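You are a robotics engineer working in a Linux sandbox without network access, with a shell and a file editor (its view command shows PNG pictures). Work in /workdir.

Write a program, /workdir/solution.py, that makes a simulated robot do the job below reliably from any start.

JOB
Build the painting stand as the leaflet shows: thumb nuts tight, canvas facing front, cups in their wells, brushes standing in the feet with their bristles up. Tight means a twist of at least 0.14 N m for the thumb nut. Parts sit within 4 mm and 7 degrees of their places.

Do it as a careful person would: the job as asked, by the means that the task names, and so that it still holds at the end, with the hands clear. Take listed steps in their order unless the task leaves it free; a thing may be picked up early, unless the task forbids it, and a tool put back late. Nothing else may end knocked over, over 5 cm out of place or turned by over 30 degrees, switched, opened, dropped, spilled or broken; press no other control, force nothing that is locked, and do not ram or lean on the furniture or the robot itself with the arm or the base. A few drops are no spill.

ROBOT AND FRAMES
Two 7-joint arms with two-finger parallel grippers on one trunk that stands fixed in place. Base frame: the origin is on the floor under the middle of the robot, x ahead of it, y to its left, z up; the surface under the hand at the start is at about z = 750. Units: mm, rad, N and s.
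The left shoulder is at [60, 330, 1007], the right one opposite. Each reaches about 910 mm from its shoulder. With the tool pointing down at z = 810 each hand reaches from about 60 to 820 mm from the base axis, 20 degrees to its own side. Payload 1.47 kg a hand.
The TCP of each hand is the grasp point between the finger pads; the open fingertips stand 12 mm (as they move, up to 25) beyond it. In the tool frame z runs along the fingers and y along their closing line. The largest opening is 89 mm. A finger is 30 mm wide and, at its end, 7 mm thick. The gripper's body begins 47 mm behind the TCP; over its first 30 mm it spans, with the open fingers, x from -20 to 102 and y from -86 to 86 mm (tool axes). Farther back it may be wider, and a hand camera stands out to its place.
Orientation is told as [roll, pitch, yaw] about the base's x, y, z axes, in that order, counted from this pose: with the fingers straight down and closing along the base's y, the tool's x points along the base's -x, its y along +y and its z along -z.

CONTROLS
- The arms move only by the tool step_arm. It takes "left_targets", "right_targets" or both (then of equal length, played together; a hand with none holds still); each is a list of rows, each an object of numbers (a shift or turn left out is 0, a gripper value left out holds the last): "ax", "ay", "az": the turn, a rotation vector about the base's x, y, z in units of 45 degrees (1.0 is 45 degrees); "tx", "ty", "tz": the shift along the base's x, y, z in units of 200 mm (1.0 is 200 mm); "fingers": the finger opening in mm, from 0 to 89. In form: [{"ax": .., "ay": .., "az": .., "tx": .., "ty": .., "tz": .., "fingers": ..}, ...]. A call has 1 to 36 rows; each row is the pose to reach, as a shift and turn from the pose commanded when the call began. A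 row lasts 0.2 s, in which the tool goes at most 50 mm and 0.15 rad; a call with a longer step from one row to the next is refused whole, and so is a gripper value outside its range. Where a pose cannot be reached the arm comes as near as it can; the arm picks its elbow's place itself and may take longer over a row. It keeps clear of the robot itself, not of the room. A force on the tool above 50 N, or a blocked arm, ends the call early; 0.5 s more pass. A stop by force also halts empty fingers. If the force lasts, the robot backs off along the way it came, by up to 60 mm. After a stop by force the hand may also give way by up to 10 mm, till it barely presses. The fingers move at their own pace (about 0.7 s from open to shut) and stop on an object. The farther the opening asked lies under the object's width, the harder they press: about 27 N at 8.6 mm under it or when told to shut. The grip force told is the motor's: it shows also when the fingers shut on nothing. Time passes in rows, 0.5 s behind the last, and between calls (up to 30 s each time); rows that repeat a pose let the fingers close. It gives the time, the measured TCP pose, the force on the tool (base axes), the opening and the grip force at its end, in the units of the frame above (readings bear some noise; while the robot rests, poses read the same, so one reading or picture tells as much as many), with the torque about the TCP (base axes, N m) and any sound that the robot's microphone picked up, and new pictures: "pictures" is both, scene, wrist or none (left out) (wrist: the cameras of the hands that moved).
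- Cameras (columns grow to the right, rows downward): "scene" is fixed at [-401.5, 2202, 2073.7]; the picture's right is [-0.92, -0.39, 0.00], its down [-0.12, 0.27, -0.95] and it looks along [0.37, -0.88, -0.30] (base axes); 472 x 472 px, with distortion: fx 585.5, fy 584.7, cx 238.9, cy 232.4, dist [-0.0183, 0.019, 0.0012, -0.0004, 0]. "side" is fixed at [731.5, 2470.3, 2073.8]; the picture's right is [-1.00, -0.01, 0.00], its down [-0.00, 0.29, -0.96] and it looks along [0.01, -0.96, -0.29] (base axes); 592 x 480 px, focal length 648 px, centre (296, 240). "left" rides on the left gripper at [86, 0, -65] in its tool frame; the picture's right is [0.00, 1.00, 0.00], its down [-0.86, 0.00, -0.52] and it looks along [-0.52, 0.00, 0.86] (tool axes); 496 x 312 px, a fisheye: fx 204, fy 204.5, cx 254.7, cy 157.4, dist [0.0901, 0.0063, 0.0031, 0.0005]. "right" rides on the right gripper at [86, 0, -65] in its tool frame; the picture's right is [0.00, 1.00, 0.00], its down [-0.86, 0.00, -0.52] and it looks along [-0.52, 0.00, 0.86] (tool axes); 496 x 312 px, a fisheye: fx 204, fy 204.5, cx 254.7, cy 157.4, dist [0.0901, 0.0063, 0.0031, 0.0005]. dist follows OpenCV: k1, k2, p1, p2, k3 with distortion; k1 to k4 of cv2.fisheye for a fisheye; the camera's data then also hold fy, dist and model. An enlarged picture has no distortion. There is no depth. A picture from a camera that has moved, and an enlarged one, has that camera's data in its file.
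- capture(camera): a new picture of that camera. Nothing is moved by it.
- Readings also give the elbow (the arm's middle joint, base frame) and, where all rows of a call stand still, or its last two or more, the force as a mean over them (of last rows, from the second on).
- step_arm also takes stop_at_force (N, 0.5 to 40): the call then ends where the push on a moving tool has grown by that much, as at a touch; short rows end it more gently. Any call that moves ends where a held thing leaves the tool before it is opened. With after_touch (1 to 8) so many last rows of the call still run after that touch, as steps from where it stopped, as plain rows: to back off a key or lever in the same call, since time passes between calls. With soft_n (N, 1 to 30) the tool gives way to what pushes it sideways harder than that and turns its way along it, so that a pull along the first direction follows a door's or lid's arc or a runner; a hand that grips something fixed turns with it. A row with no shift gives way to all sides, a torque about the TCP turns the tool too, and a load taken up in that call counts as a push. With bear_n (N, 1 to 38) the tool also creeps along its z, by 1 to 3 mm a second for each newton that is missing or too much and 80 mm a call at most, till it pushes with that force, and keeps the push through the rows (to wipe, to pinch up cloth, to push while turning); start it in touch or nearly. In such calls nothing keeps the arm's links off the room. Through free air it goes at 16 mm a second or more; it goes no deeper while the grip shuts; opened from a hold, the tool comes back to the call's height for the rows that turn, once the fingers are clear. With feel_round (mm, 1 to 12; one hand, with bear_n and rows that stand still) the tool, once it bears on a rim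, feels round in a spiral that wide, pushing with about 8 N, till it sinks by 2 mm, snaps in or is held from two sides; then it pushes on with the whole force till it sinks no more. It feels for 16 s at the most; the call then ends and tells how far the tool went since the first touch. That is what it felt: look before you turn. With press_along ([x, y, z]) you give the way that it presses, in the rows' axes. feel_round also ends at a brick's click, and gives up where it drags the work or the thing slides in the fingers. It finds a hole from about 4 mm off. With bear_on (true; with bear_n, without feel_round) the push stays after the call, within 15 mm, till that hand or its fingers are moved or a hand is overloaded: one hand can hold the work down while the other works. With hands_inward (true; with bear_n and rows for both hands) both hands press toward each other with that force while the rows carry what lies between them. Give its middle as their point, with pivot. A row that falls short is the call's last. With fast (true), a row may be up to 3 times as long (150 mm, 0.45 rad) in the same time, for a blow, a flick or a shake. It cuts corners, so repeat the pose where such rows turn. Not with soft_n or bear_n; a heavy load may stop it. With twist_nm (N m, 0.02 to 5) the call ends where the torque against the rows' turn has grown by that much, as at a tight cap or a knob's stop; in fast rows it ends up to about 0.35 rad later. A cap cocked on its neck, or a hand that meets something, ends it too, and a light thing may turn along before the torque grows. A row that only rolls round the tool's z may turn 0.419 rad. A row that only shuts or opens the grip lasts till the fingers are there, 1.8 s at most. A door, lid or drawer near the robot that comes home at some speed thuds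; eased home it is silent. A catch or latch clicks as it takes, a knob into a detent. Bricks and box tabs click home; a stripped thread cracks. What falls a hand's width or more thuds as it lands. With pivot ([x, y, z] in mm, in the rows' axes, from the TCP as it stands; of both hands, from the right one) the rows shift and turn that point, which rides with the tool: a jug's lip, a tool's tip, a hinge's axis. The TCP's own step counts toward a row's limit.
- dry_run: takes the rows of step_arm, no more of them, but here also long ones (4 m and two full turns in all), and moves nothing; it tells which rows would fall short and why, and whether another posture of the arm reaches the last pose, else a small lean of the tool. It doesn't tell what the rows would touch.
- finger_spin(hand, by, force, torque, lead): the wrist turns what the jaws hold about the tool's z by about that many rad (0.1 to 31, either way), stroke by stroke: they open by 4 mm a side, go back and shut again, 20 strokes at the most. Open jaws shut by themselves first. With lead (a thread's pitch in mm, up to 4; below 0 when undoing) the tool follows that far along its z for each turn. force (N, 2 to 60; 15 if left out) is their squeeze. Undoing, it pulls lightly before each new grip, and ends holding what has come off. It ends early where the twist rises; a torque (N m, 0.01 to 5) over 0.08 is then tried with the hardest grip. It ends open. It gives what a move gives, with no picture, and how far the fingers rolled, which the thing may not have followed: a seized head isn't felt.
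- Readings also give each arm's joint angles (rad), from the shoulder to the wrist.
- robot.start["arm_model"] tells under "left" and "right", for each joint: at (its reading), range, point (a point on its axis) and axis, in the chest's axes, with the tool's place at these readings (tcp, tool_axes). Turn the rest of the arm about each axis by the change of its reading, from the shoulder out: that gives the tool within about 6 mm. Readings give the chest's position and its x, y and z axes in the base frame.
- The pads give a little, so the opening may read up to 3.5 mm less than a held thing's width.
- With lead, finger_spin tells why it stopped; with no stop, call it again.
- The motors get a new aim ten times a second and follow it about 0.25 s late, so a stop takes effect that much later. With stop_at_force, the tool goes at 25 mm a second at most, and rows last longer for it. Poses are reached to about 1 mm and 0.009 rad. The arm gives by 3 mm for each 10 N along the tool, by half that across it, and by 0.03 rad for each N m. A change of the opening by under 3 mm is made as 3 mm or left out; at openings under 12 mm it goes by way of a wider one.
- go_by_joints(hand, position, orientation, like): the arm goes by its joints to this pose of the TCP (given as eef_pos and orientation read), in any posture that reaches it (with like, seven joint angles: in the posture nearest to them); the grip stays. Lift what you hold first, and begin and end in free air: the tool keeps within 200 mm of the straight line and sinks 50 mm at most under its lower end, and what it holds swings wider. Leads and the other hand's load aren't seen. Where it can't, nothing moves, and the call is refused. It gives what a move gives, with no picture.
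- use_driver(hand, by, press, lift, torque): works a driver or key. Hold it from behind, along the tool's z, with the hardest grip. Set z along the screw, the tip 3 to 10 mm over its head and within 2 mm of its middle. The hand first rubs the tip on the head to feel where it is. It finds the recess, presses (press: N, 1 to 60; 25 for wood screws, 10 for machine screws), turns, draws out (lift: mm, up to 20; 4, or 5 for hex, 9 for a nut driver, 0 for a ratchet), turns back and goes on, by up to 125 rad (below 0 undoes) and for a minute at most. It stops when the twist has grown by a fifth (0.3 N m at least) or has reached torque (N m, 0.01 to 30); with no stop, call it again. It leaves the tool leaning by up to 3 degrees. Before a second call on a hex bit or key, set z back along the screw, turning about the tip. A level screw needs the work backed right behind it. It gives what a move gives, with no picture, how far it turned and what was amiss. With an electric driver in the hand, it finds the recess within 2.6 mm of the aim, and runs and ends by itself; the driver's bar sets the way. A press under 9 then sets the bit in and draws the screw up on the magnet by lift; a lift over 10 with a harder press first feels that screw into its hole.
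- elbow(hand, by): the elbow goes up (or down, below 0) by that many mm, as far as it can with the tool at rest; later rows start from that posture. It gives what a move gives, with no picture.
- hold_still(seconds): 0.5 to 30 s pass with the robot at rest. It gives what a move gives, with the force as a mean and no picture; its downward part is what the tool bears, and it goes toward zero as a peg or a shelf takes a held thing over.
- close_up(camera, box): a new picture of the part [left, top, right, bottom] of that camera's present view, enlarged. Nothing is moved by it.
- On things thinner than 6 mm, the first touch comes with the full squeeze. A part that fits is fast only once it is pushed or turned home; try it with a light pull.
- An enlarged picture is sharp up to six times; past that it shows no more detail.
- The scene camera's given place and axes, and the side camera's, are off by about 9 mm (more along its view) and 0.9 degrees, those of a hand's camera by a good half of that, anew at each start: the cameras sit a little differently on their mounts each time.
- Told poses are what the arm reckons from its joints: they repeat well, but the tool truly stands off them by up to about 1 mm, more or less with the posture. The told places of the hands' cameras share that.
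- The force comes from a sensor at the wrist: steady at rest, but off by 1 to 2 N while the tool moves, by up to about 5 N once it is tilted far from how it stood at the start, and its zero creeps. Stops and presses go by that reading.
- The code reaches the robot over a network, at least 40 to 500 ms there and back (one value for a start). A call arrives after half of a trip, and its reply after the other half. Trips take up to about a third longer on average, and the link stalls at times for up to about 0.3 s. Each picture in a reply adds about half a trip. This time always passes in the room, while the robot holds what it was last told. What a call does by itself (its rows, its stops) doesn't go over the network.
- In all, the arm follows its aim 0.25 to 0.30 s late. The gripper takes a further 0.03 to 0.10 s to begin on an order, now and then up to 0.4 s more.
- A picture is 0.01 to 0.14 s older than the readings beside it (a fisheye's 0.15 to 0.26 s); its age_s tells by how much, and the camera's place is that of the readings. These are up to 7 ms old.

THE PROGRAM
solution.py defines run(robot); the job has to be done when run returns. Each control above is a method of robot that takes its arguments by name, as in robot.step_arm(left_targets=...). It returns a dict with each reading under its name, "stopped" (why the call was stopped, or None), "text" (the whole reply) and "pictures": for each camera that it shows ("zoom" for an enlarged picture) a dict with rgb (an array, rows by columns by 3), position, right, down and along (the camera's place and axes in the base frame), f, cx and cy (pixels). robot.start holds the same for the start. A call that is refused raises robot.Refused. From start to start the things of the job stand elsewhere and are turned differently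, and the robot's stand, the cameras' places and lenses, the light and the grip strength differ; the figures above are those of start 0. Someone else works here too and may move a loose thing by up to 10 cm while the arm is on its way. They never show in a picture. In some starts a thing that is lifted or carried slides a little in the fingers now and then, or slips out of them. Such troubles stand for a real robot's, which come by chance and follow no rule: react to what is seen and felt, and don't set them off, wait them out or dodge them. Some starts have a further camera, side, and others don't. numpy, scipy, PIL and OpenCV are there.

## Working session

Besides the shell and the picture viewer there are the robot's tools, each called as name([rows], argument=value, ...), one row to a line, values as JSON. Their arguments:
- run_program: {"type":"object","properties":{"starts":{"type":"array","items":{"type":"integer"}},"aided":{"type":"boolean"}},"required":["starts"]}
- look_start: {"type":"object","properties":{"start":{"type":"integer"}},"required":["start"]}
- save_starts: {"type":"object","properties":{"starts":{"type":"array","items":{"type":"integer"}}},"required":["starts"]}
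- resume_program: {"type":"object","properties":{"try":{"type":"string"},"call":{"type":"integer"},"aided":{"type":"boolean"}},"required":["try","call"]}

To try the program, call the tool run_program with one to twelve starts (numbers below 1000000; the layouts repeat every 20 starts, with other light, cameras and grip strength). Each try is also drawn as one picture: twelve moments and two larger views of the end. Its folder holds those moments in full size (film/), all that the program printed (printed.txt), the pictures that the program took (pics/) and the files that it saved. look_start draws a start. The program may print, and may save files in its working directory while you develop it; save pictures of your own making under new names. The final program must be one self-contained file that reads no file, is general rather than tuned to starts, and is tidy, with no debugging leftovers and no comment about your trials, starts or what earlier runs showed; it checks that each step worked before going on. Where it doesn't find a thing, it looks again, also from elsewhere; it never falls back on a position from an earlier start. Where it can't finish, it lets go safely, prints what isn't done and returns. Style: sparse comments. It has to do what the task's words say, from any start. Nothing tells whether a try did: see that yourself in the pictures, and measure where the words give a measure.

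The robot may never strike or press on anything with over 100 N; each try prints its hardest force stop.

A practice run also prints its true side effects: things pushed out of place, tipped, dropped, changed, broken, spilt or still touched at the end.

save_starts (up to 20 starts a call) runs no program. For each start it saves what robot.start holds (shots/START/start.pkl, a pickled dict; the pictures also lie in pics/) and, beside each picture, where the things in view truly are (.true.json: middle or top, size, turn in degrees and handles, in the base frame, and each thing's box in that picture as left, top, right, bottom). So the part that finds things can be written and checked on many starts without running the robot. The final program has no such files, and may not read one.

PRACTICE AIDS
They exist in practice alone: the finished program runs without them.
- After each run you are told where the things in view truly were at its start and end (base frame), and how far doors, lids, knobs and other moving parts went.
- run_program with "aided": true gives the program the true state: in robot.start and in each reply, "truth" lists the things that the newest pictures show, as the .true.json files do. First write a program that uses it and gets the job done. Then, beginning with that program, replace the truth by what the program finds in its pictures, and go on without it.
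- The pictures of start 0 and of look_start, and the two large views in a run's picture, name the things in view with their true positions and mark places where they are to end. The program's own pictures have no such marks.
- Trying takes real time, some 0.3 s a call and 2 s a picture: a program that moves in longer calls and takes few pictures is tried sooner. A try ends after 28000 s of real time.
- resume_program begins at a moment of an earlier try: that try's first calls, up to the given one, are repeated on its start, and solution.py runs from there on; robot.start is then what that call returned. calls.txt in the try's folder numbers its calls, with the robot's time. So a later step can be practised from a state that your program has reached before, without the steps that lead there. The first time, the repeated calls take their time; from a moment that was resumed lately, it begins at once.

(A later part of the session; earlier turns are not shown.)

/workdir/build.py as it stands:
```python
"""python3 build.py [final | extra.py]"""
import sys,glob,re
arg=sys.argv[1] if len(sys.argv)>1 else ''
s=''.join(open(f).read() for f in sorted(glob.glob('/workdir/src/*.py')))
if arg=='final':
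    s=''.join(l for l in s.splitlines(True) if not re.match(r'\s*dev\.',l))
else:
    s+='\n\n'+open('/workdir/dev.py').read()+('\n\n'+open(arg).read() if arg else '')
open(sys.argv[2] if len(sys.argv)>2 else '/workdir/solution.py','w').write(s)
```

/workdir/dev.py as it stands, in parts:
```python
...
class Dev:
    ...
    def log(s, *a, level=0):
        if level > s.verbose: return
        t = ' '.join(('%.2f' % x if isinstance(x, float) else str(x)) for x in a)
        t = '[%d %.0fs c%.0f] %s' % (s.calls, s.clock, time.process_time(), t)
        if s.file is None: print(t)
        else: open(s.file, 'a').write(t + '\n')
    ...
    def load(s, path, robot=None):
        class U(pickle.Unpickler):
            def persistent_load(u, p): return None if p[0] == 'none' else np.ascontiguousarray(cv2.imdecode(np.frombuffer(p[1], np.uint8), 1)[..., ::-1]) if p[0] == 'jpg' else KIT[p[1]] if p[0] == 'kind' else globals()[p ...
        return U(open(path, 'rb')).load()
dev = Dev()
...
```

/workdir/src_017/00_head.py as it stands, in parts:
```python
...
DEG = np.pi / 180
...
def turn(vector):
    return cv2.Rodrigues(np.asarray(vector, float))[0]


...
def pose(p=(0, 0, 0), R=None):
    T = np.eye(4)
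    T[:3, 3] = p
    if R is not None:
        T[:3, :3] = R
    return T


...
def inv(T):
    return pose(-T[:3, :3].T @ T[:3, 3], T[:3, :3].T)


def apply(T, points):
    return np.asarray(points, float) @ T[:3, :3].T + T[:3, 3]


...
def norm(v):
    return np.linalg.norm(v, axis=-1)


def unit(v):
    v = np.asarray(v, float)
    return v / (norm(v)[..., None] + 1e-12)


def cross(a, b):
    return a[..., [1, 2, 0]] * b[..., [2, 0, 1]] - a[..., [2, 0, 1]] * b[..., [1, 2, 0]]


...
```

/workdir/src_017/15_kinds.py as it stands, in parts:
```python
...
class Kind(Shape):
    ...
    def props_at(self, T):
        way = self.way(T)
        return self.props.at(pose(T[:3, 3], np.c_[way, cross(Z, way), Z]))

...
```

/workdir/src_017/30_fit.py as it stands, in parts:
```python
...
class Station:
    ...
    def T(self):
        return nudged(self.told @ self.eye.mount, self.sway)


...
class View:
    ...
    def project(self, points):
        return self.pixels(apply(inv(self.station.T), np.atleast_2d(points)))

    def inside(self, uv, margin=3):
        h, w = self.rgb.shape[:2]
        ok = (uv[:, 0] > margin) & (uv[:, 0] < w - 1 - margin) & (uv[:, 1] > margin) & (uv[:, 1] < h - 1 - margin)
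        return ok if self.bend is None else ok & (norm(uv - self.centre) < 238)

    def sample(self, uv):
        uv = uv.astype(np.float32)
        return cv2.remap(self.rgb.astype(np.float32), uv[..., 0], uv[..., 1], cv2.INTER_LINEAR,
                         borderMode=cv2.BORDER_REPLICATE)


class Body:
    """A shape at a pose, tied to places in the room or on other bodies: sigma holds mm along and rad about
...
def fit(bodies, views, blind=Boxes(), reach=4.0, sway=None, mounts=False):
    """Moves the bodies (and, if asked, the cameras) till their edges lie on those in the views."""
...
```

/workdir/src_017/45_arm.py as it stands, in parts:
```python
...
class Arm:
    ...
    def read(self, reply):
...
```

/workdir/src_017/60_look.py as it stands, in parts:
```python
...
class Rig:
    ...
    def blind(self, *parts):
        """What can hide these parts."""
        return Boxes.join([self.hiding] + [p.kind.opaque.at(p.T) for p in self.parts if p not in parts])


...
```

```bash
cd /workdir; python3 sm.py 17 - 5,12,14,15,16,17,19 | cut -c1-420
```

```text
017_start5:
 #93 left foot: L m m d31.8 w28.9 d20.2 w15.3 d11.7 w10.2 d2.7 w2.5 d2.5 after[0.8 -0.1 3.2|-2 18 22]0.31 <#170 left foot the left foot does not sit in its place> inspect after[3.0 0.3 9.0|-4 114 4]0.94 L m m d0.5 ok
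 #219 right foot: R m m m d19.9 w14.2 d10.0 w6.4 d1.0 ok
 #283 left post: L m m d-0.2 after[0.1 -0.4 1.1|-0 -1 4]0.73
 #321 right post: L <#334 right post the left arm was stopped on its way> search <#354 right post the post can not be gripped where it lies> inspect <#364 right post the post can not be gripped where it lies> inspect <#371 right post the post can not be gripped where it lies> <#371 STOPPED the right post could not be built in: the post can not be gripped where it lies>
 #371 left block: R m m m d0.3 ok
 #415 right block: <#415 STOPPED skipped>
 #415 ledge: <#415 STOPPED skipped>
 #415 canvas: <#415 STOPPED skipped>
 #415 clamp: <#415 STOPPED skipped>
 #415 rail: <#415 STOPPED skipped>
 #415 mast: <#415 STOPPED skipped>
 #415 left washer: L m m m d0.3~ after[1.4 -1.5 -2.1|-11 -18 -0]0.28 after[0.5 0.7 1.1|4 39 -2]0.40 <#469 left washer the left washer does not sit in its place> inspect R m m m m d0.4~ after[0.2 1.2 -1.4|5 -7 0]0.26 after[0.8 -0.5 4.7|21 -5 6]0.48 <#531 left washer the left washer does not sit in its place> inspect L <#545 REFUSED step_arm row 1 steps farther than a row can; nothing moved {}> <#545 left washer step_a
 #595 right washer: <#595 STOPPED skipped>
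 #595 left nut: R m m m d2.7 w2.7 d2.7 m m m d-1.2 spun(None 2.16 38.40 [0.17, -0.07, 0.42]) spun(None 0.55 38.40 [0.37, -0.18, 0.21]) spun(the twist at the wrist rose to the torque asked for 0.26 38.) after[0.6 0.2 1.8|-1 -4 21]0.93
 #667 right nut: <#667 STOPPED skipped>
 #667 left cup: <#667 STOPPED skipped>
 #667 right cup: <#667 STOPPED skipped>
 #667 left brush: L m m m m d0.3 after[0.5 -2.5 2.7|40 4 0]0.88 after[0.3 -2.8 2.5|46 1 -0]0.95 <#731 left brush the left brush does not sit in its place> inspect after[0.2 -2.8 2.8|48 -4 -11]0.95 L m.71 m m m d-0.2 after[-1.4 -1.5 0.6|8 -11 -0]0.57
 #798 right brush: R m m d0.1 after[-1.4 2.1 3.8|-28 -17 -0]0.87 after[-1.7 2.6 5.6|-24 -14 -0]0.81 <#846 right brush the right brush does not sit in its place> inspect after[-1.3 1.7 0.9|-30 -17 0]0.90
  end #858 1176s cpu170
017_start12:
 #92 left foot: R m m m m d-0.3 after[0.2 -0.8 -0.0|-31 -1 -0]0.83
 #148 right foot: R m m m d31.5 w24.9 d19.2 w12.9 d11.4 w7.6 d0.1 ok
 #215 left post: L m m m d0.3 after[0.5 0.0 0.1|0 2 13]0.68
 #259 right post: L <#272 right post the left arm was stopped on its way> search <#289 right post the post can not be gripped where it lies> inspect <#296 right post the post can not be gripped where it lies> inspect <#303 right post the post can not be gripped where it lies> <#303 STOPPED the right post could not be built in: the post can not be gripped where it lies>
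 #303 left block: R m m m m d-0.3 ok
 #355 right block: <#355 STOPPED skipped>
 #355 ledge: <#355 STOPPED skipped>
 #355 canvas: <#355 STOPPED skipped>
 #355 clamp: <#355 STOPPED skipped>
 #355 rail: <#355 STOPPED skipped>
 #355 mast: <#355 STOPPED skipped>
 #355 left washer: L m m m m d0.1~ after[2.4 -3.0 -1.3|-10 18 -0]0.29 after[0.6 -1.4 -1.1|20 11 0]0.38 <#413 left washer the left washer does not sit in its place> inspect L m m d-0.3~ after[0.1 0.3 0.4|14 1 0]0.24 after[0.9 0.2 1.4|12 18 -1]0.39 <#463 left washer the left washer does not sit in its place> inspect R m m d-0.1~ after[-0.3 1.2 -1.4|-3 -1 -0]0.25 after[-0.7 -0.2 -0.3|21 18 -0]0.34 <#512 left washer the 
 #564 right washer: <#564 STOPPED skipped>
 #564 left nut: R m m d1.6 w1.4 d1.4 spun(None 3.86 38.50 [-0.12, -0.11, -0.26]) spun(the twist at the wrist rose to the torque asked for 2.86 38.) after[0.4 0.2 2.0|-2 4 114]0.91
 #610 right nut: <#610 STOPPED skipped>
 #610 left cup: <#610 STOPPED skipped>
 #610 right cup: <#610 STOPPED skipped>
 #610 left brush: L m m m d0.1 after[0.2 0.3 4.0|-3 10 -0]0.70 after[0.1 0.1 2.4|2 7 -0]0.91
 #666 right brush: R m m m m d0.1 after[-1.5 -1.6 4.2|33 -16 -0]0.79 after[-1.8 -1.1 2.9|13 -28 0]0.90 <#725 right brush the right brush does not sit in its place> inspect after[-1.4 -2.3 1.4|39 -18 -0]0.83
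  end #737 1061s cpu140
017_start14:
 #92 left foot: inspect R m m m m d19.8 w12.7 d12.1 w9.2 d2.6 w-0.1 d-0.1 after[0.3 -0.8 -0.0|-32 1 -1]0.96
 #178 right foot: L-DETOUR m set L m m d0.1 ok
 #245 left post: L m m m d0.3 after[0.4 -0.2 -0.3|4 1 15]0.67
 #289 right post: L m m d0.3 ok
 #327 left block: L m m d0.3 ok
 #367 right block: R m m d0.3 ok
 #406 ledge: L m m m m d0.1 ok
 #465 canvas: R m m m m d0.0 ok
 #523 clamp: R m m m m d-0.9 ok
 #583 rail: L m m m m d0.3 ok
 #641 mast: L m m m m m m d211.2 w211.2 d211.2 m m m d-2.5~ ok
 #737 left washer: L m m m d0.4~ ok
 #782 right washer: R m m m m d0.1~ ok
 #833 left nut: L m m m d0.8 spun(None 3.29 39.20 , 0.1, 0.1]) spun(None 1.69 38.30 .1, 0.2]) spun(the twist at the wrist rose to the torque asked for 1.49 38.) ok
 #879 right nut: R m m m d0.9 spun(None 2.39 40.90 -0.1, 0.3]) spun(None 0.19 40.30 -0.2, 0.4]) spun(the twist at the wrist rose to the torque asked for 0.09 38.) after[1.2 -0.8 2.6|-6 7 -1735]0.91 ok
 #930 left cup: R take0.71 m.61 m.65 m.68 m.69 d1.7 w1.6 d1.2 ok
 #992 right cup: R take0.76 m m.57 m.64 d1.4 ok
 #1039 left brush: L m m d0.1 after[0.5 0.2 2.7|-5 3 0]0.91 after[0.6 0.1 1.4|1 5 0]0.89
 #1090 right brush: R m m m m d0.2 after[-0.3 -0.1 5.0|-1 1 -0]0.84 after[-0.3 -0.4 2.7|-2 0 -1]0.62 <#1152 right brush the right brush does not sit in its place> inspect L m m.71 m m d-0.0 after[2.6 0.7 5.3|-9 42 -0]0.76 after[2.4 0.6 2.8|-9 38 -0]0.80 <#1218 right brush the right brush does not sit in its place> inspect after[2.2 0.6 2.0|-10 39 10]0.74
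  end #1232 2167s cpu201
017_start15:
 #93 left foot: L m m m d0.0 ok
 #142 right foot: R m m m m d0.2 ok
 #200 left post: L m m m d0.4 ok
 #244 right post: L m m d0.1 ok
 #282 left block: L m m m d-0.1 ok
 #328 right block: R m m m m d-0.7 ok
 #380 ledge: L m m m d139.2 w132.2 d131.1 w127.8 d2.6 w2.6 d2.6 ok
 #455 canvas: R m m d0.1 ok
 #497 clamp: R m m d-0.8 ok
 #540 rail: R m m d-0.3 ok
 #580 mast: L <#593 mast the left arm was stopped on its way> search L m m m.58 m.68 d0.1 ok
 #657 left washer: L m m m d0.3~ ok
 #701 right washer: L m m m d0.0~ ok
 #745 left nut: L m m m m d0.5 spun(None 2.19 38.40 1, 0.0, 0.3]) spun(None -0.03 38.40 .3, 0.1, 0.3]) spun(the twist at the wrist rose to the torque asked for 0.18 38.) ok
 #795 right nut: L m m m m d0.8 spun(None 3.31 38.40 -0.4, 0.1]) spun(None 0.71 38.40 -0.1, -0.1]) spun(the twist at the wrist rose to the torque asked for 0.28 38.) after[-0.1 -1.4 1.3|-10 -11 -1416]0.93
 #845 left cup: L take0.78 m.71 m m.58 m.63 d0.3 ok
 #896 right cup: R take0.79 m m m d0.4 ok
 #940 left brush: L m.56 m.66 m.72 d0.0 after[-2.4 0.6 2.5|-15 -42 -2]0.90
 #986 right brush: R m m m d-0.0 after[0.1 -0.3 5.2|-0 1 0]0.83 after[0.1 2.0 3.5|2 1 2]0.95 <#1042 right brush the right brush does not sit in its place> inspect after[-0.0 -0.1 3.5|2 0 -0]0.83 L m m m m d0.3 after[0.5 0.4 6.8|-2 1 0]0.84 after[0.5 1.4 4.2|1 -0 1]0.94 <#1117 right brush the right brush does not sit in its place> inspect R take0.51 m m.70 m m d0.3 after[0.8 0.3 5.3|-1 6 0]0.77 after[0.8 1.7 3.1|6 5 0
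  end #1245 1804s cpu195
017_start16:
 #101 left foot: R m m d-0.4 after[0.0 -0.2 0.1|-34 -1 1]0.84
 #140 right foot: R m m d-0.1 after[-0.0 -0.1 -0.0|-32 3 -1]0.95
 #182 left post: L m m d23.9 w19.6 d0.1 after[0.2 -0.3 0.1|6 -0 12]0.66
 #225 right post: L m m d0.2 ok
 #263 left block: R m m m m d-0.1 after[1.2 0.3 0.3|4 3 -8]0.97
 #314 right block: R <#328 REFUSED go_by_joints it found no way there; nothing moved {'position': [555.2, -395.67, 1103.15], 'orientation> m m m d-0.0 ok
 #362 ledge: L m m m m d-0.1 after[0.2 -1.1 -0.2|-2 -1 -2]0.98
 #421 canvas: inspect R m m m d-0.1 ok
 #480 clamp: R m m m m d-0.8 ok
 #539 rail: L m m m m d-0.2 ok
 #595 mast: L m m m d0.3 ok
 #641 left washer: L m m m m d0.5~ ok
 #694 right washer: R m m m d0.5~ ok
 #738 left nut: L m m m d0.6 spun(None 3.23 38.40]) spun(None 1.42 38.40 1]) spun(the twist at the wrist rose to the torque asked for 0.73 38.) after[0.7 -0.9 1.6|-13 -4 99]0.87
 #782 right nut: R m m m d0.4 spun(None 3.25 38.40 0.9]) spun(None 0.74 38.40 .5, -1.1]) spun(the twist at the wrist rose to the torque asked for 1.53 38.) after[1.2 -0.6 1.7|8 -26 -1291]0.88
 #828 left cup: inspect R-DETOUR take0.69 m set L m m.60 m.72 m d0.2 ok
 #908 right cup: R take0.78 m m m m d0.3 ok
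 #960 left brush: L m m m d-0.1 after[0.2 0.8 2.8|-13 -3 -0]0.87 after[0.0 0.2 1.9|-5 -2 1]0.91
 #1017 right brush: R m m m d0.1 after[0.4 0.6 5.5|-5 1 -0]0.84 after[0.3 0.3 1.0|-0 -2 -0]0.80
  end #1073 1756s cpu211
017_start17:
 #93 left foot: R m m d0.1 after[0.1 -0.8 0.0|-37 -1 1]0.87
 #132 right foot: R m m m d31.1 w27.3 d19.8 w19.9 d19.8 m m m d-0.5 ok
 #222 left post: L m m d0.0 after[-0.0 -0.7 -0.3|6 -0 -5]0.64
 #260 right post: L m m d0.2 ok
 #298 left block: L m m d0.1 ok
 #339 right block: R m m m d-0.4 ok
 #384 ledge: L m m m d0.0 ok
 #434 canvas: R m m d0.1 ok
 #476 clamp: R m m m m d-0.6 ok
 #534 rail: R <#546 rail the rail is not between the fingers> search R m m d-0.3 ok
 #608 mast: L m m m m d-0.5 ok
 #659 left washer: L m m m d0.4~ ok
 #704 right washer: R m m m d0.8~ ok
 #748 left nut: R <#761 left nut the nut is not between the fingers> search R m m d0.7 spun(None 3.42 40.80 3, 0.18, 0.43]) spun(None 1.12 40.40 0.04, 0.27]) spun(the twist at the wrist rose to the torque asked for 0.72 40.) after[0.9 -0.9 1.7|13 7 -1838]0.85
 #818 right nut: L-DETOUR m set R m m m m d0.5 spun(None 2.06 38.40 9, 0.2, -0.04]) spun(None 1.36 38.40 , 0.21, 0.0]) spun(the twist at the wrist rose to the torque asked for 1.35 38.) after[0.6 -0.0 1.7|-15 10 -21]0.89
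 #895 left cup: R take0.70 m.70 m.64 m.71 m.69 d0.4 ok
 #945 right cup: R take0.74 m m m d0.4 ok
 #993 left brush: L m m m d-0.2 after[0.2 0.6 2.9|-5 1 0]0.96 after[0.1 -0.8 1.6|-2 1 -0]0.88
 #1048 right brush: R m m d0.0 after[0.3 0.5 6.0|-4 1 -2]0.80 after[0.4 0.2 1.4|-0 1 -1]0.91
  end #1098 1805s cpu161
017_start19:
 #91 left foot: R m m m m d19.8 w16.4 d11.4 w4.7 d0.2 ok
 #164 right foot: R m m m m d0.4 ok
 #220 left post: L m.70 m.71 m d0.1 ok
 #264 right post: L m m d0.2 ok
 #302 left block: R m m m d-1.1 ok
 #348 right block: R m m d0.4 ok
 #389 ledge: R m m m m <#439 ledge the ledge is not between the fingers> inspect ok
 #459 canvas: R m m.61 m m d-2.3~ ok
 #514 clamp: R m m m m d-0.8 ok
 #574 rail: R m m m m d0.4 ok
 #631 mast: L m m m m d-0.3 after[0.5 -0.0 0.3|-4 -8 -12]0.70
 #683 left washer: L m m d-0.2~ ok
 #723 right washer: R m m d-0.3~ ok
 #762 left nut: R m m m d0.6 spun(None 2.80 38.50 [0.4, -0.55, -0.57]) spun(None 0.49 38.50 0.59, -0.43, -0.52]) spun(the twist at the wrist rose to the torque asked for 0.48 38.) ok
 #808 right nut: L m m m m d1.0 spun(None 3.68 40.70 0.75, -0.39]) spun(None 2.07 40.30 0.52, -0.44]) spun(the twist at the wrist rose to the torque asked for 1.77 38.) after[-0.3 -0.5 0.7|13 -37 -1814]0.91
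 #860 left cup: R take0.74 m.66 m.62 m.63 m.65 d0.9 ok
 #913 right cup: R take0.71 m m.69 m.68 d1.0 ok
 #961 left brush: L m.65 m d-0.3 after[1.1 0.1 2.2|2 15 -0]0.95
 #1002 right brush: R <#1017 REFUSED go_by_joints it found no way there; nothing moved {'position': [555.79, -210.89, 1051.3], 'orientation> m.65 m m m d0.2 after[0.2 0.5 4.7|-8 3 0]0.79 after[0.2 0.6 2.7|-11 3 0]0.81 <#1071 right brush the right brush does not sit in its place> inspect L take0.25 <#1085 right brush the brush is not where it was> search <#1276 right brush no loose brush is to be found> <#1361 right b
  end #1361 1937s cpu306
```

```bash
cd /workdir; cat tx.py; for s in "5 330 335" "12 268 273" "15 589 594"; do set -- $s; python3 tx.py 017_start$1 left $2 $3 | cut -c1-330; done; grep -hi -o ".\{60\}\(sound\|thud\|crack\|click\).\{60\}" runs/017_*/texts.txt | sed 's/[0-9.-]\+/N/g' | sort | uniq -c | sort -rn | head
```

```text
"""python3 tx.py dir hand first last : poses and forces per call"""
import sys,re
d,h,a,b=sys.argv[1],sys.argv[2],int(sys.argv[3]),int(sys.argv[4])
for blk in open(f'runs/{d}/texts.txt').read().split('\n#'):
    n=int(blk.lstrip('#').split()[0]); head=blk.split('\n')[0]
    g=lambda k:(re.search(h+'_'+k+r': (.*)',blk) or [0,''])[1]
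    if a<=n<=b and g('eef_pos') and (len(sys.argv)<6 or re.search(sys.argv[5],head)):
        st=re.search(r'stopped.*',blk)
        print(re.sub(r"[{}']",'',head)[:48],g('eef_pos'),g('orientation'),g('wrist_force'),g('width'),st[0][:70] if st else '')
330 step_arm  [642.3, 237.1, 809.3] [0.004, -0.524, 1.572] [0.1, -0.2, -0.1] 21.7 
331 step_arm stop_at_force: 7 [642.2, 245.2, 793.5] [0.004, -0.524, 1.572] [0.2, 0.0, -0.2] 21.7 
332 step_arm  [642.3, 245.2, 793.6] [0.004, -0.524, 1.572] [0.1, 0.2, -0.2] 12.1 
333 step_arm  [641.5, 245.8, 834.3] [0.004, -0.524, 1.572] [0.2, -0.5, -0.6] 12.1 
334 go_by_joints hand: left, position: [554.9705 [633.7, 118.1, 945.9] [-0.29, -0.052, 2.088] [-0.6, -2.0, 3.4] 3.1 stopped (left hand): the held thing left the tool; the commanded pose 
335 step_arm  [634.6, 122.0, 941.3] [-0.286, -0.061, 2.087] [-0.1, -0.3, 0.1] 88.7 
268 step_arm  [641.6, 290.0, 809.2] [-0.002, -0.522, 1.571] [0.4, 0.3, 0.1] 22.0 
269 step_arm stop_at_force: 7 [642.3, 298.5, 793.8] [-0.002, -0.522, 1.571] [0.2, -0.3, -0.1] 22.0 
270 step_arm  [642.2, 298.8, 793.5] [-0.002, -0.522, 1.571] [0.2, 0.1, -0.1] 11.9 
271 step_arm  [641.3, 298.4, 833.9] [-0.002, -0.522, 1.571] [0.3, 0.0, -0.3] 11.9 
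272 go_by_joints hand: left, position: [554.4841 [642.2, 207.3, 913.6] [-0.216, -0.227, 1.925] [-0.4, -1.6, 4.3] 3.5 stopped (left hand): the held thing left the tool; the commanded pose 
273 step_arm  [641.3, 210.7, 907.2] [-0.205, -0.235, 1.924] [0.1, -0.2, 0.0] 88.9 
589 step_arm  [560.9, 482.7, 808.8] [0.0, -0.265, -1.569] [0.1, -0.3, 0.2] 29.6 
590 step_arm stop_at_force: 7 [560.8, 477.9, 791.3] [-0.002, -0.265, -1.569] [0.0, -0.1, 0.1] 29.6 
591 step_arm  [560.9, 478.1, 791.4] [-0.002, -0.265, -1.569] [0.0, 0.0, 0.0] 20.0 
592 step_arm  [560.6, 478.1, 831.4] [-0.002, -0.265, -1.571] [0.2, -0.2, -0.4] 20.0 
593 go_by_joints hand: left, position: [564.0469 [566.1, 438.9, 975.1] [0.04, 0.187, -2.068] [0.9, -2.4, 6.7] 10.4 stopped (left hand): the held thing left the tool; the commanded pose 
594 step_arm  [563.3, 440.4, 968.0] [0.026, 0.18, -2.07] [-0.3, 0.2, 0.3] 88.8 
```

```bash
cd /workdir; ls runs/017_start15 | sed -n '1,400p' | grep -E "^d(09[4-9]|1[0-2])" | tr '\n' ' '; ls runs/017_start15 | grep -v "^[dk]"; du -sh runs; df -h . | tail -1; cat vv.py
```

```text
d0940_after.jpg d0947_take.jpg d0959_measure.jpg d0969_measure.jpg d0975_measure.jpg d0986_after.jpg d0995_take.jpg d1007_measure.jpg d1016_measure.jpg d1022_measure.jpg d1033_after.jpg d1042_after.jpg d1049_inspect.jpg d1056_after.jpg d1064_take.jpg d1074_measure.jpg d1083_measure.jpg d1089_measure.jpg d1095_measure.jpg d1107_after.jpg d1117_after.jpg d1124_inspect.jpg d1130_take.jpg d1141_measure.jpg d1151_measure.jpg d1157_measure.jpg d1163_measure.jpg d1175_after.jpg d1184_after.jpg d1191_inspect.jpg d1198_after.jpg d1205_take.jpg d1215_measure.jpg d1224_measure.jpg d1235_after.jpg d1245_after.jpg calls.txt
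film
film.png
log.txt
pics
printed.txt
solution.py
texts.txt
7.3G	runs
/dev/vda        252G  8.8G   73G  11% /
"""python3 vv.py out scale files... (stacked)"""
import sys
from PIL import Image
ims=[Image.open(f) for f in sys.argv[3:]];s=float(sys.argv[2])
M=Image.new('RGB',(max(i.width for i in ims),sum(i.height for i in ims)));y=0
for i in ims: M.paste(i,(0,y));y+=i.height
M.resize((int(M.width*s),int(M.height*s)),Image.LANCZOS).save('v/'+sys.argv[1]+'.png')
```

```bash
cd /workdir; ls runs/017_start5 | grep -E "^[dk]03[3-7]"; ls runs/017_start12 | grep -E "^[dk]0(2[7-9]|30)"; grep -A14 "TROUBLE right post the left" runs/017_start5/log.txt runs/017_start12/log.txt -h | cut -c1-200; python3 vv.py a 0.8 runs/017_start5/d0364_inspect.jpg runs/017_start12/d0296_inspect.jpg; ls runs/017_start5/film
```

```text
d0364_inspect.jpg
d0371_inspect.jpg
d0378_take.jpg
k0354_survey.pkl
k0371_right_post.pkl
k0378_take.pkl
d0296_inspect.jpg
d0303_inspect.jpg
k0289_survey.pkl
k0303_right_post.pkl
[334 397s c51] TROUBLE right post the left arm was stopped on its way
[335 398s c51] search post [653.86  81.19 761.76]
[354 414s c53] found post [678.31 118.08 763.5 ] [ 0.98 -0.18  0.06] 0.86 0.05 False True
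[354 414s c68] TROUBLE right post the post can not be gripped where it lies
[364 447s c69] inspect post [    6.25   -22.08    -1.63  -608.81    35.05 -3075.91] 0.96 0.09 False
[364 447s c83] TROUBLE right post the post can not be gripped where it lies
[371 471s c84] inspect post [-0.24  0.27  0.41 -4.8   4.09 -1.55] 0.91 0.05 False
[371 471s c99] TROUBLE right post the post can not be gripped where it lies
[371 471s c99] STOPPED the right post could not be built in: the post can not be gripped where it lies
[371 471s c99] ===== left block
[371 471s c104] plan block right direct cost 1.89 tip [ 0.  1. -1.] w 32.00 pick z [-0.31  0.52 -0.79] put z [-0.    0.61 -0.79] x [ 0.   -0.79 -0.61]
[378 502s c105] take block [ 0.01  1.22 -0.25 -0.82 -0.81 -4.36] 0.96
[381 506s c105] down None [-0.41  0.3   0.5   3.83  2.61  3.73] [ 1.   0.5 -0.8]
[382 507s c105] gripped 31.90 [ 0.8  0.3 -0.2] [-0.08  0.13  0.08]
[383 508s c105] lifted None 31.90 [ 0.6  0.4 -0.9] [-0.07  0.13  0.07]
--
[272 330s c58] TROUBLE right post the left arm was stopped on its way
[273 331s c58] search post [656.2  167.88 761.4 ]
[289 339s c60] found post [689.55 207.67 755.41] [ 1. -0.  0.] 0.89 0.05 True True
[289 339s c66] TROUBLE right post the post can not be gripped where it lies
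[296 356s c66] inspect post [-0.39  0.2  -0.01 -0.    0.   -1.51] 0.92 0.07 True
[296 356s c72] TROUBLE right post the post can not be gripped where it lies
[303 370s c72] inspect post [-0.02 -0.01  0.    0.    0.   -0.22] 0.91 0.07 True
[303 370s c78] TROUBLE right post the post can not be gripped where it lies
[303 370s c78] STOPPED the right post could not be built in: the post can not be gripped where it lies
[303 370s c78] ===== left block
[303 370s c81] plan block right direct cost 2.37 tip [0. 5. 3.] w 32.00 pick z [-0.46  0.19 -0.87] put z [ 0.    0.87 -0.5 ] x [0.   0.5  0.87]
[310 388s c81] take block [ 1.32  0.73  0.08 -0.51  0.21 -3.59] 0.95
[313 392s c81] down None [-0.24  0.51 -0.27 -0.94  0.81  2.3 ] [0.2 0.  0.4]
[314 393s c81] gripped 31.80 [0.3 0.2 0.6] [-0.01 -0.01  0.  ]
[315 394s c81] lifted None 31.80 [0.2 0.2 0.1] [-0.03 -0.01  0.  ]
00_0s.png
01_39s.png
02_76s.png
03_135s.png
04_188s.png
05_265s.png
06_367s.png
07_521s.png
08_720s.png
09_872s.png
10_1036s.png
11_1179s.png
```

View /workdir/v/a.png

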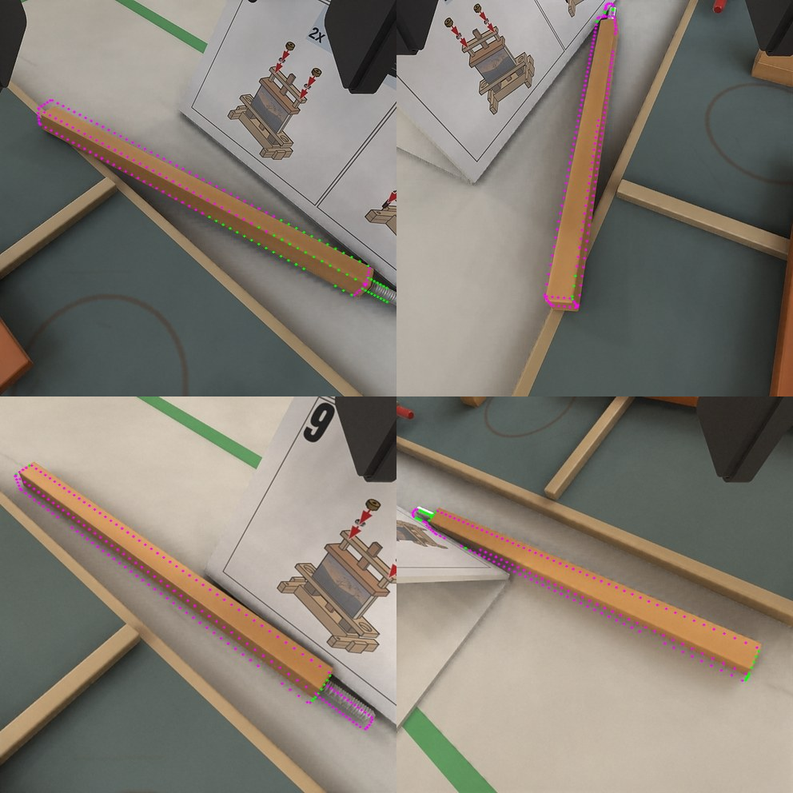

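```bash
cd /workdir; python3 vv.py a 0.9 runs/017_start15/d0995_take.jpg runs/017_start15/d1042_after.jpg runs/017_start15/d0986_after.jpg; python3 -c "
from PIL import Image
print(Image.open('v/a.png').size)"
```

```text
(1785, 1339)
```

View /workdir/v/a.png

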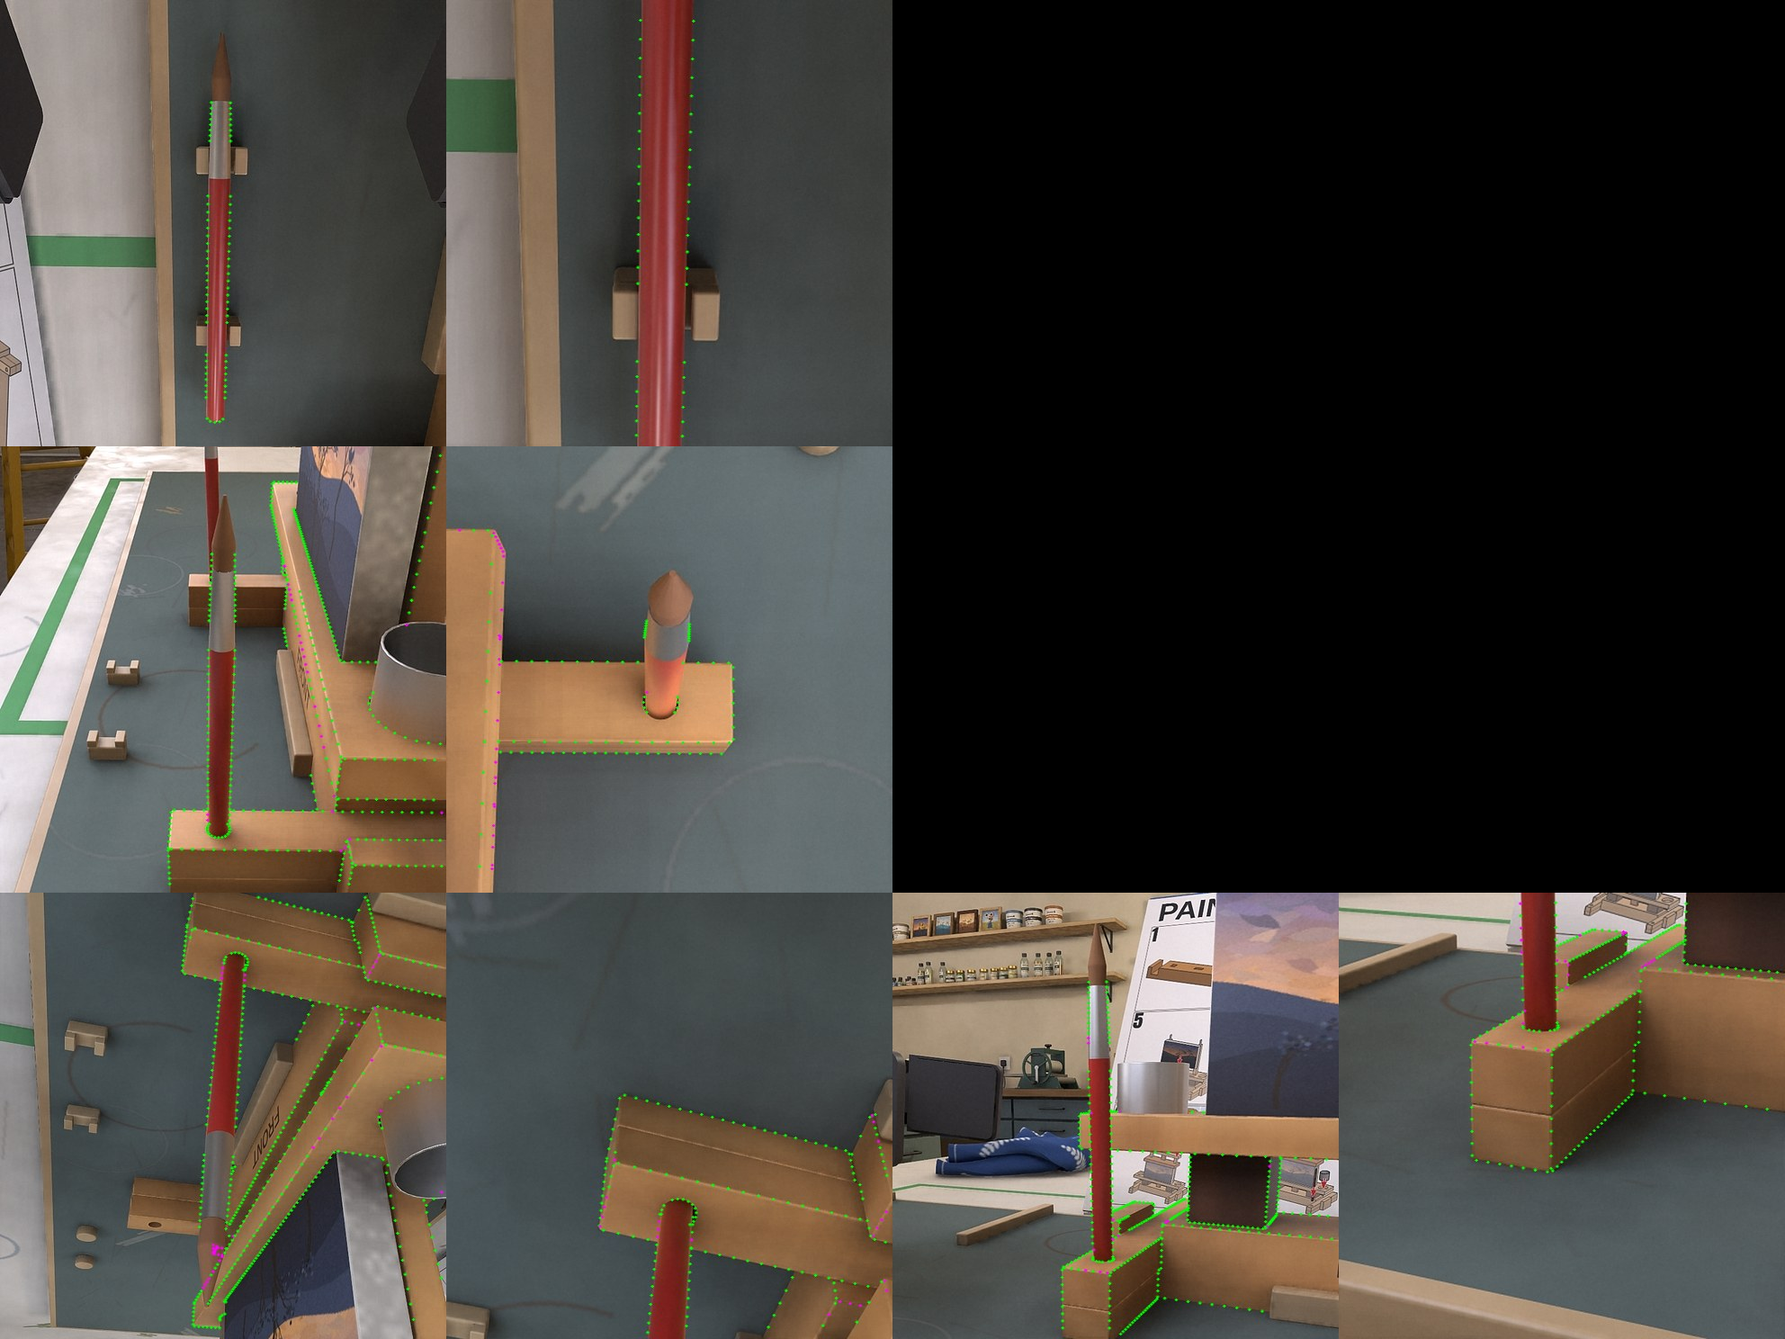

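```bash
cd /workdir; cat off.py; cat > t_p.py <<'EOF'
exec(open('/workdir/off.py').read())
for st in (1,4,16,17):
    fs=sorted(glob.glob(f'runs/017_start{st}/k*_take.pkl'))
    n=0
    for f in fs[-4:]:
        plan,views=dev.load(f)
        if plan.part.kind.name!='brush': continue
        b=Body(plan.part.kind,plan.start,(3,3,.2,.001,.001,.03),shaded=True)
        rig=plan.arm.rig
        fit([b],views,rig.blind(plan.part)+plan.part.kind.props_at(plan.start),5)
        v=views[0];eye=v.station.T[:3,3]
        z=np.arange(-70,70,.25)
        e=apply(inv(b.T),eye);side=unit(cross(Z,e));front=unit(e*(1,1,0))
        rgb=v.sample(v.project(apply(b.T,z[:,None]*Z+3.3*front))[None])[0]
        lg=np.log(rgb+5);c=lg[:,0]-lg[:,1]
        d=np.abs(c[4:]-c[:-4]);zz=z[2:-2]
        pk=[(round(zz[i],1),round(float(d[i]),2)) for i in range(3,len(d)-3) if d[i]==d[i-3:i+4].max() and d[i]>.15]
        # half widths
        ws=[]
        for h in (-60,-45,-15,0,10,18,25,35,42,46,50,55,60):
            s=np.arange(-7,7,.05);r=v.sample(v.project(apply(b.T,h*Z+s[:,None]*side))[None])[0]
            g=norm(r[6:]-r[:-6]);ss=s[3:-3];ws.append(round((ss[ss>1][g[ss>1].argmax()]-ss[ss<-1][g[ss<-1].argmax()])/2,1))
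        print(st,f[-14:-9],(b.T[:3,3]-rig.middle).round(),round(b.score,2),[(float(a),c) for a,c in pk],[float(w) for w in ws], rgb[z==50].round(), rgb[z==30].round())
EOF
python3 t_p.py
```

```text
import os,sys,types,json,glob
os.environ['OMP_NUM_THREADS']=os.environ['OPENBLAS_NUM_THREADS']='1'
os.system('python3 /workdir/build.py "" /tmp/sol%d.py'%os.getpid());exec(compile(open('/tmp/sol%d.py'%os.getpid()).read(),'/tmp/sol%d.py'%os.getpid(),'exec'))
dev.file=None
K=(1,1,1,1e3,1e3,1e3)
NAMES={'canvas clamp':'clamp','canvas ledge':'ledge','cross foot':'foot','head rail':'rail','height block':'block','middle mast':'mast','oil dipper cup':'cup','short detail brush':'brush','small landscape canvas':'canvas','thick washer':'washer','upright post':'post'}
def truth(i):
    seen={}
    for f in glob.glob(f'/workdir/shots/{i%20}/pics/*.true.json'):
        for t in json.load(open(f))['things']: seen[(NAMES.get(t['name'],t['name']),tuple(t['centre']))]=t
    out=[(n,np.array(c,float)) for n,c in seen]
    b=[c for n,c in out if n=='ledge'][0]+(33,-295,-7)
    return out+[('beam',b),('brush',b+(-111,0,10))]
def offline(i): return Rig(types.SimpleNamespace(start=pickle.load(open(f'/workdir/shots/{i}/start.pkl','rb'))))
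1 k1019 [-109.    3.   11.] 0.89 [(-64.5, 0.29), (25.8, 0.64), (49.0, 0.36)] [3.5, 3.4, 3.6, 2.2, 2.2, 1.3, 2.2, 2.6, 2.0, 2.9, 2.7, 2.9, 1.9] [[137.  90.  62.]] [[250. 236. 233.]]
1 k1084 [113.  -0.  11.] 0.98 [(-65.2, 0.48), (24.8, 0.81), (47.0, 0.21), (64.2, 0.26)] [2.8, 2.7, 2.8, 3.7, 3.6, 3.7, 3.5, 3.3, 2.8, 2.8, 2.7, 2.5, 1.5] [[98. 63. 37.]] [[101.  85.  72.]]
4 k1062 [-111.    1.   11.] 0.98 [(-64.8, 0.32), (25.2, 0.6), (48.2, 0.32)] [3.5, 2.4, 3.5, 2.3, 1.2, 1.2, 1.5, 2.5, 2.0, 2.9, 2.5, 2.7, 1.6] [[106.  76.  56.]] [[197. 198. 202.]]
4 k1104 [114.  -0.  11.] 0.97 [(-65.0, 0.53), (24.8, 0.91), (46.8, 0.27), (63.8, 0.32)] [3.4, 2.7, 2.9, 3.5, 3.6, 3.5, 3.4, 3.2, 2.9, 2.9, 2.8, 2.4, 1.3] [[76. 56. 40.]] [[83. 82. 78.]]
16 k0967 [-112.    0.   11.] 0.97 [(-64.5, 0.47), (24.0, 0.81), (46.5, 0.31), (65.0, 0.43)] [3.2, 3.5, 2.3, 1.3, 2.6, 2.7, 2.7, 2.5, 2.3, 2.7, 2.8, 2.2, 1.2] [[108.  77.  57.]] [[158. 160. 170.]]
16 k1025 [113.  -1.  11.] 0.98 [(-65.0, 0.54), (24.2, 0.92), (46.2, 0.27), (64.0, 0.34)] [2.3, 2.7, 2.8, 2.9, 3.4, 3.4, 3.5, 3.2, 2.9, 2.8, 2.7, 2.4, 1.4] [[71. 45. 30.]] [[72. 63. 56.]]
17 k1000 [-112.    1.   11.] 0.97 [(-64.8, 0.31), (24.8, 0.55), (47.8, 0.31), (68.0, 0.46)] [3.5, 3.5, 3.5, 1.1, 1.3, 1.3, 1.6, 2.6, 2.0, 2.9, 2.5, 2.6, 1.5] [[104.  75.  54.]] [[186. 190. 192.]]
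17 k1055 [113.  -0.  11.] 0.98 [(-65.0, 0.65), (24.5, 0.97), (46.2, 0.22), (63.8, 0.37)] [3.5, 2.4, 2.8, 3.3, 3.4, 3.5, 3.5, 3.2, 2.9, 2.8, 2.7, 2.5, 1.4] [[82. 56. 38.]] [[84. 80. 73.]]
```

```bash
cd /workdir; cat > t_p.py <<'EOF'
exec(open('/workdir/off.py').read())
rows=[]
for st in (5,12,16):
    f=sorted(glob.glob(f'runs/017_start{st}/k*_survey.pkl'))[0]
    rig,sights=dev.load(f)
    ims=[]
    # rectify on the leaflet plane
    A=pose(rig.middle)@pose((175,0,-12),turn(28*DEG*Y))
    y,z=np.meshgrid(np.arange(420,-330,-1.),np.arange(330,-30,-1.))
    P=apply(A,np.c_[np.zeros(y.size),y.ravel(),z.ravel()])
    for s in (sights[0],sights[2]):
        im=np.zeros(y.shape+(3,),np.uint8)
        for v in s:
            uv=v.project(P);ok=v.inside(uv).reshape(y.shape)
            c=cv2.remap(v.rgb,uv.reshape(*y.shape,2).astype(np.float32),None,cv2.INTER_LINEAR);im[ok]=c[ok]
        ims.append(im)
    rows.append(np.hstack(ims))
Image.fromarray(np.vstack(rows)).save('v/a.png')
EOF
python3 t_p.py; python3 - <<'EOF'
from PIL import Image
import glob
fs=['/workdir/start0/pics/000_side.png','/workdir/start0/pics/000_scene.png','/workdir/start0/pics/000_left.png']
ims=[Image.open(f) for f in fs];print([i.size for i in ims])
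EOF
ls runs/017_start5/pics | head -5; ls runs/017_start5/pics | wc -l
```

```text
[(592, 480), (472, 472), (496, 312)]
000_left.json
000_left.png
000_right.json
000_right.png
000_scene.json
606
```

View /workdir/v/a.png

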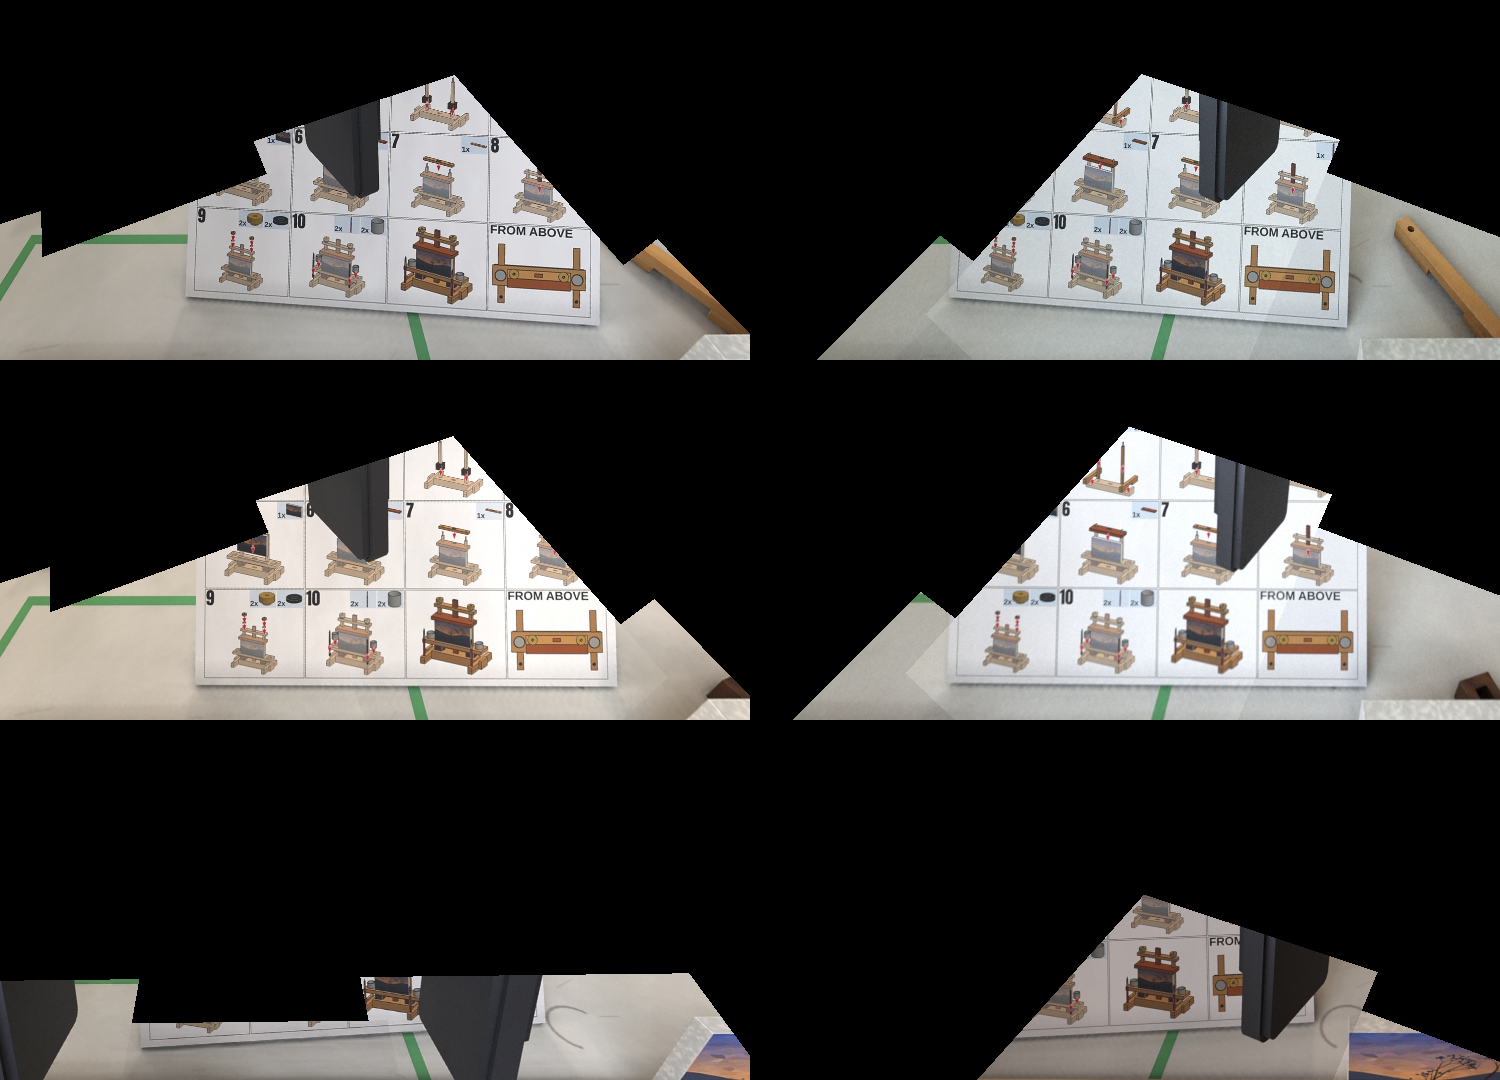

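```bash
cd /workdir; python3 - <<'EOF'
from PIL import Image
import glob
ims=[]
for i in (0,1,2,3,5,9):
    f=glob.glob(f'/workdir/shots/{i}/pics/*_side.png') or glob.glob(f'/workdir/shots/{i}/pics/*_scene.png')
    im=Image.open(f[0]);w,h=im.size;print(i,f[0],im.size)
    ims.append(im.crop((w//2-120,h//2-100,w//2+120,h//2+60)).resize((720,480),Image.LANCZOS))
M=Image.new('RGB',(1440,1440))
for k,i in enumerate(ims): M.paste(i,(k%2*720,k//2*480))
M.save('v/a.png')
EOF
```

```text
0 /workdir/shots/0/pics/000_side.png (592, 480)
1 /workdir/shots/1/pics/000_side.png (592, 480)
2 /workdir/shots/2/pics/000_side.png (592, 480)
3 /workdir/shots/3/pics/000_side.png (592, 480)
5 /workdir/shots/5/pics/000_side.png (592, 480)
9 /workdir/shots/9/pics/000_side.png (592, 480)
```

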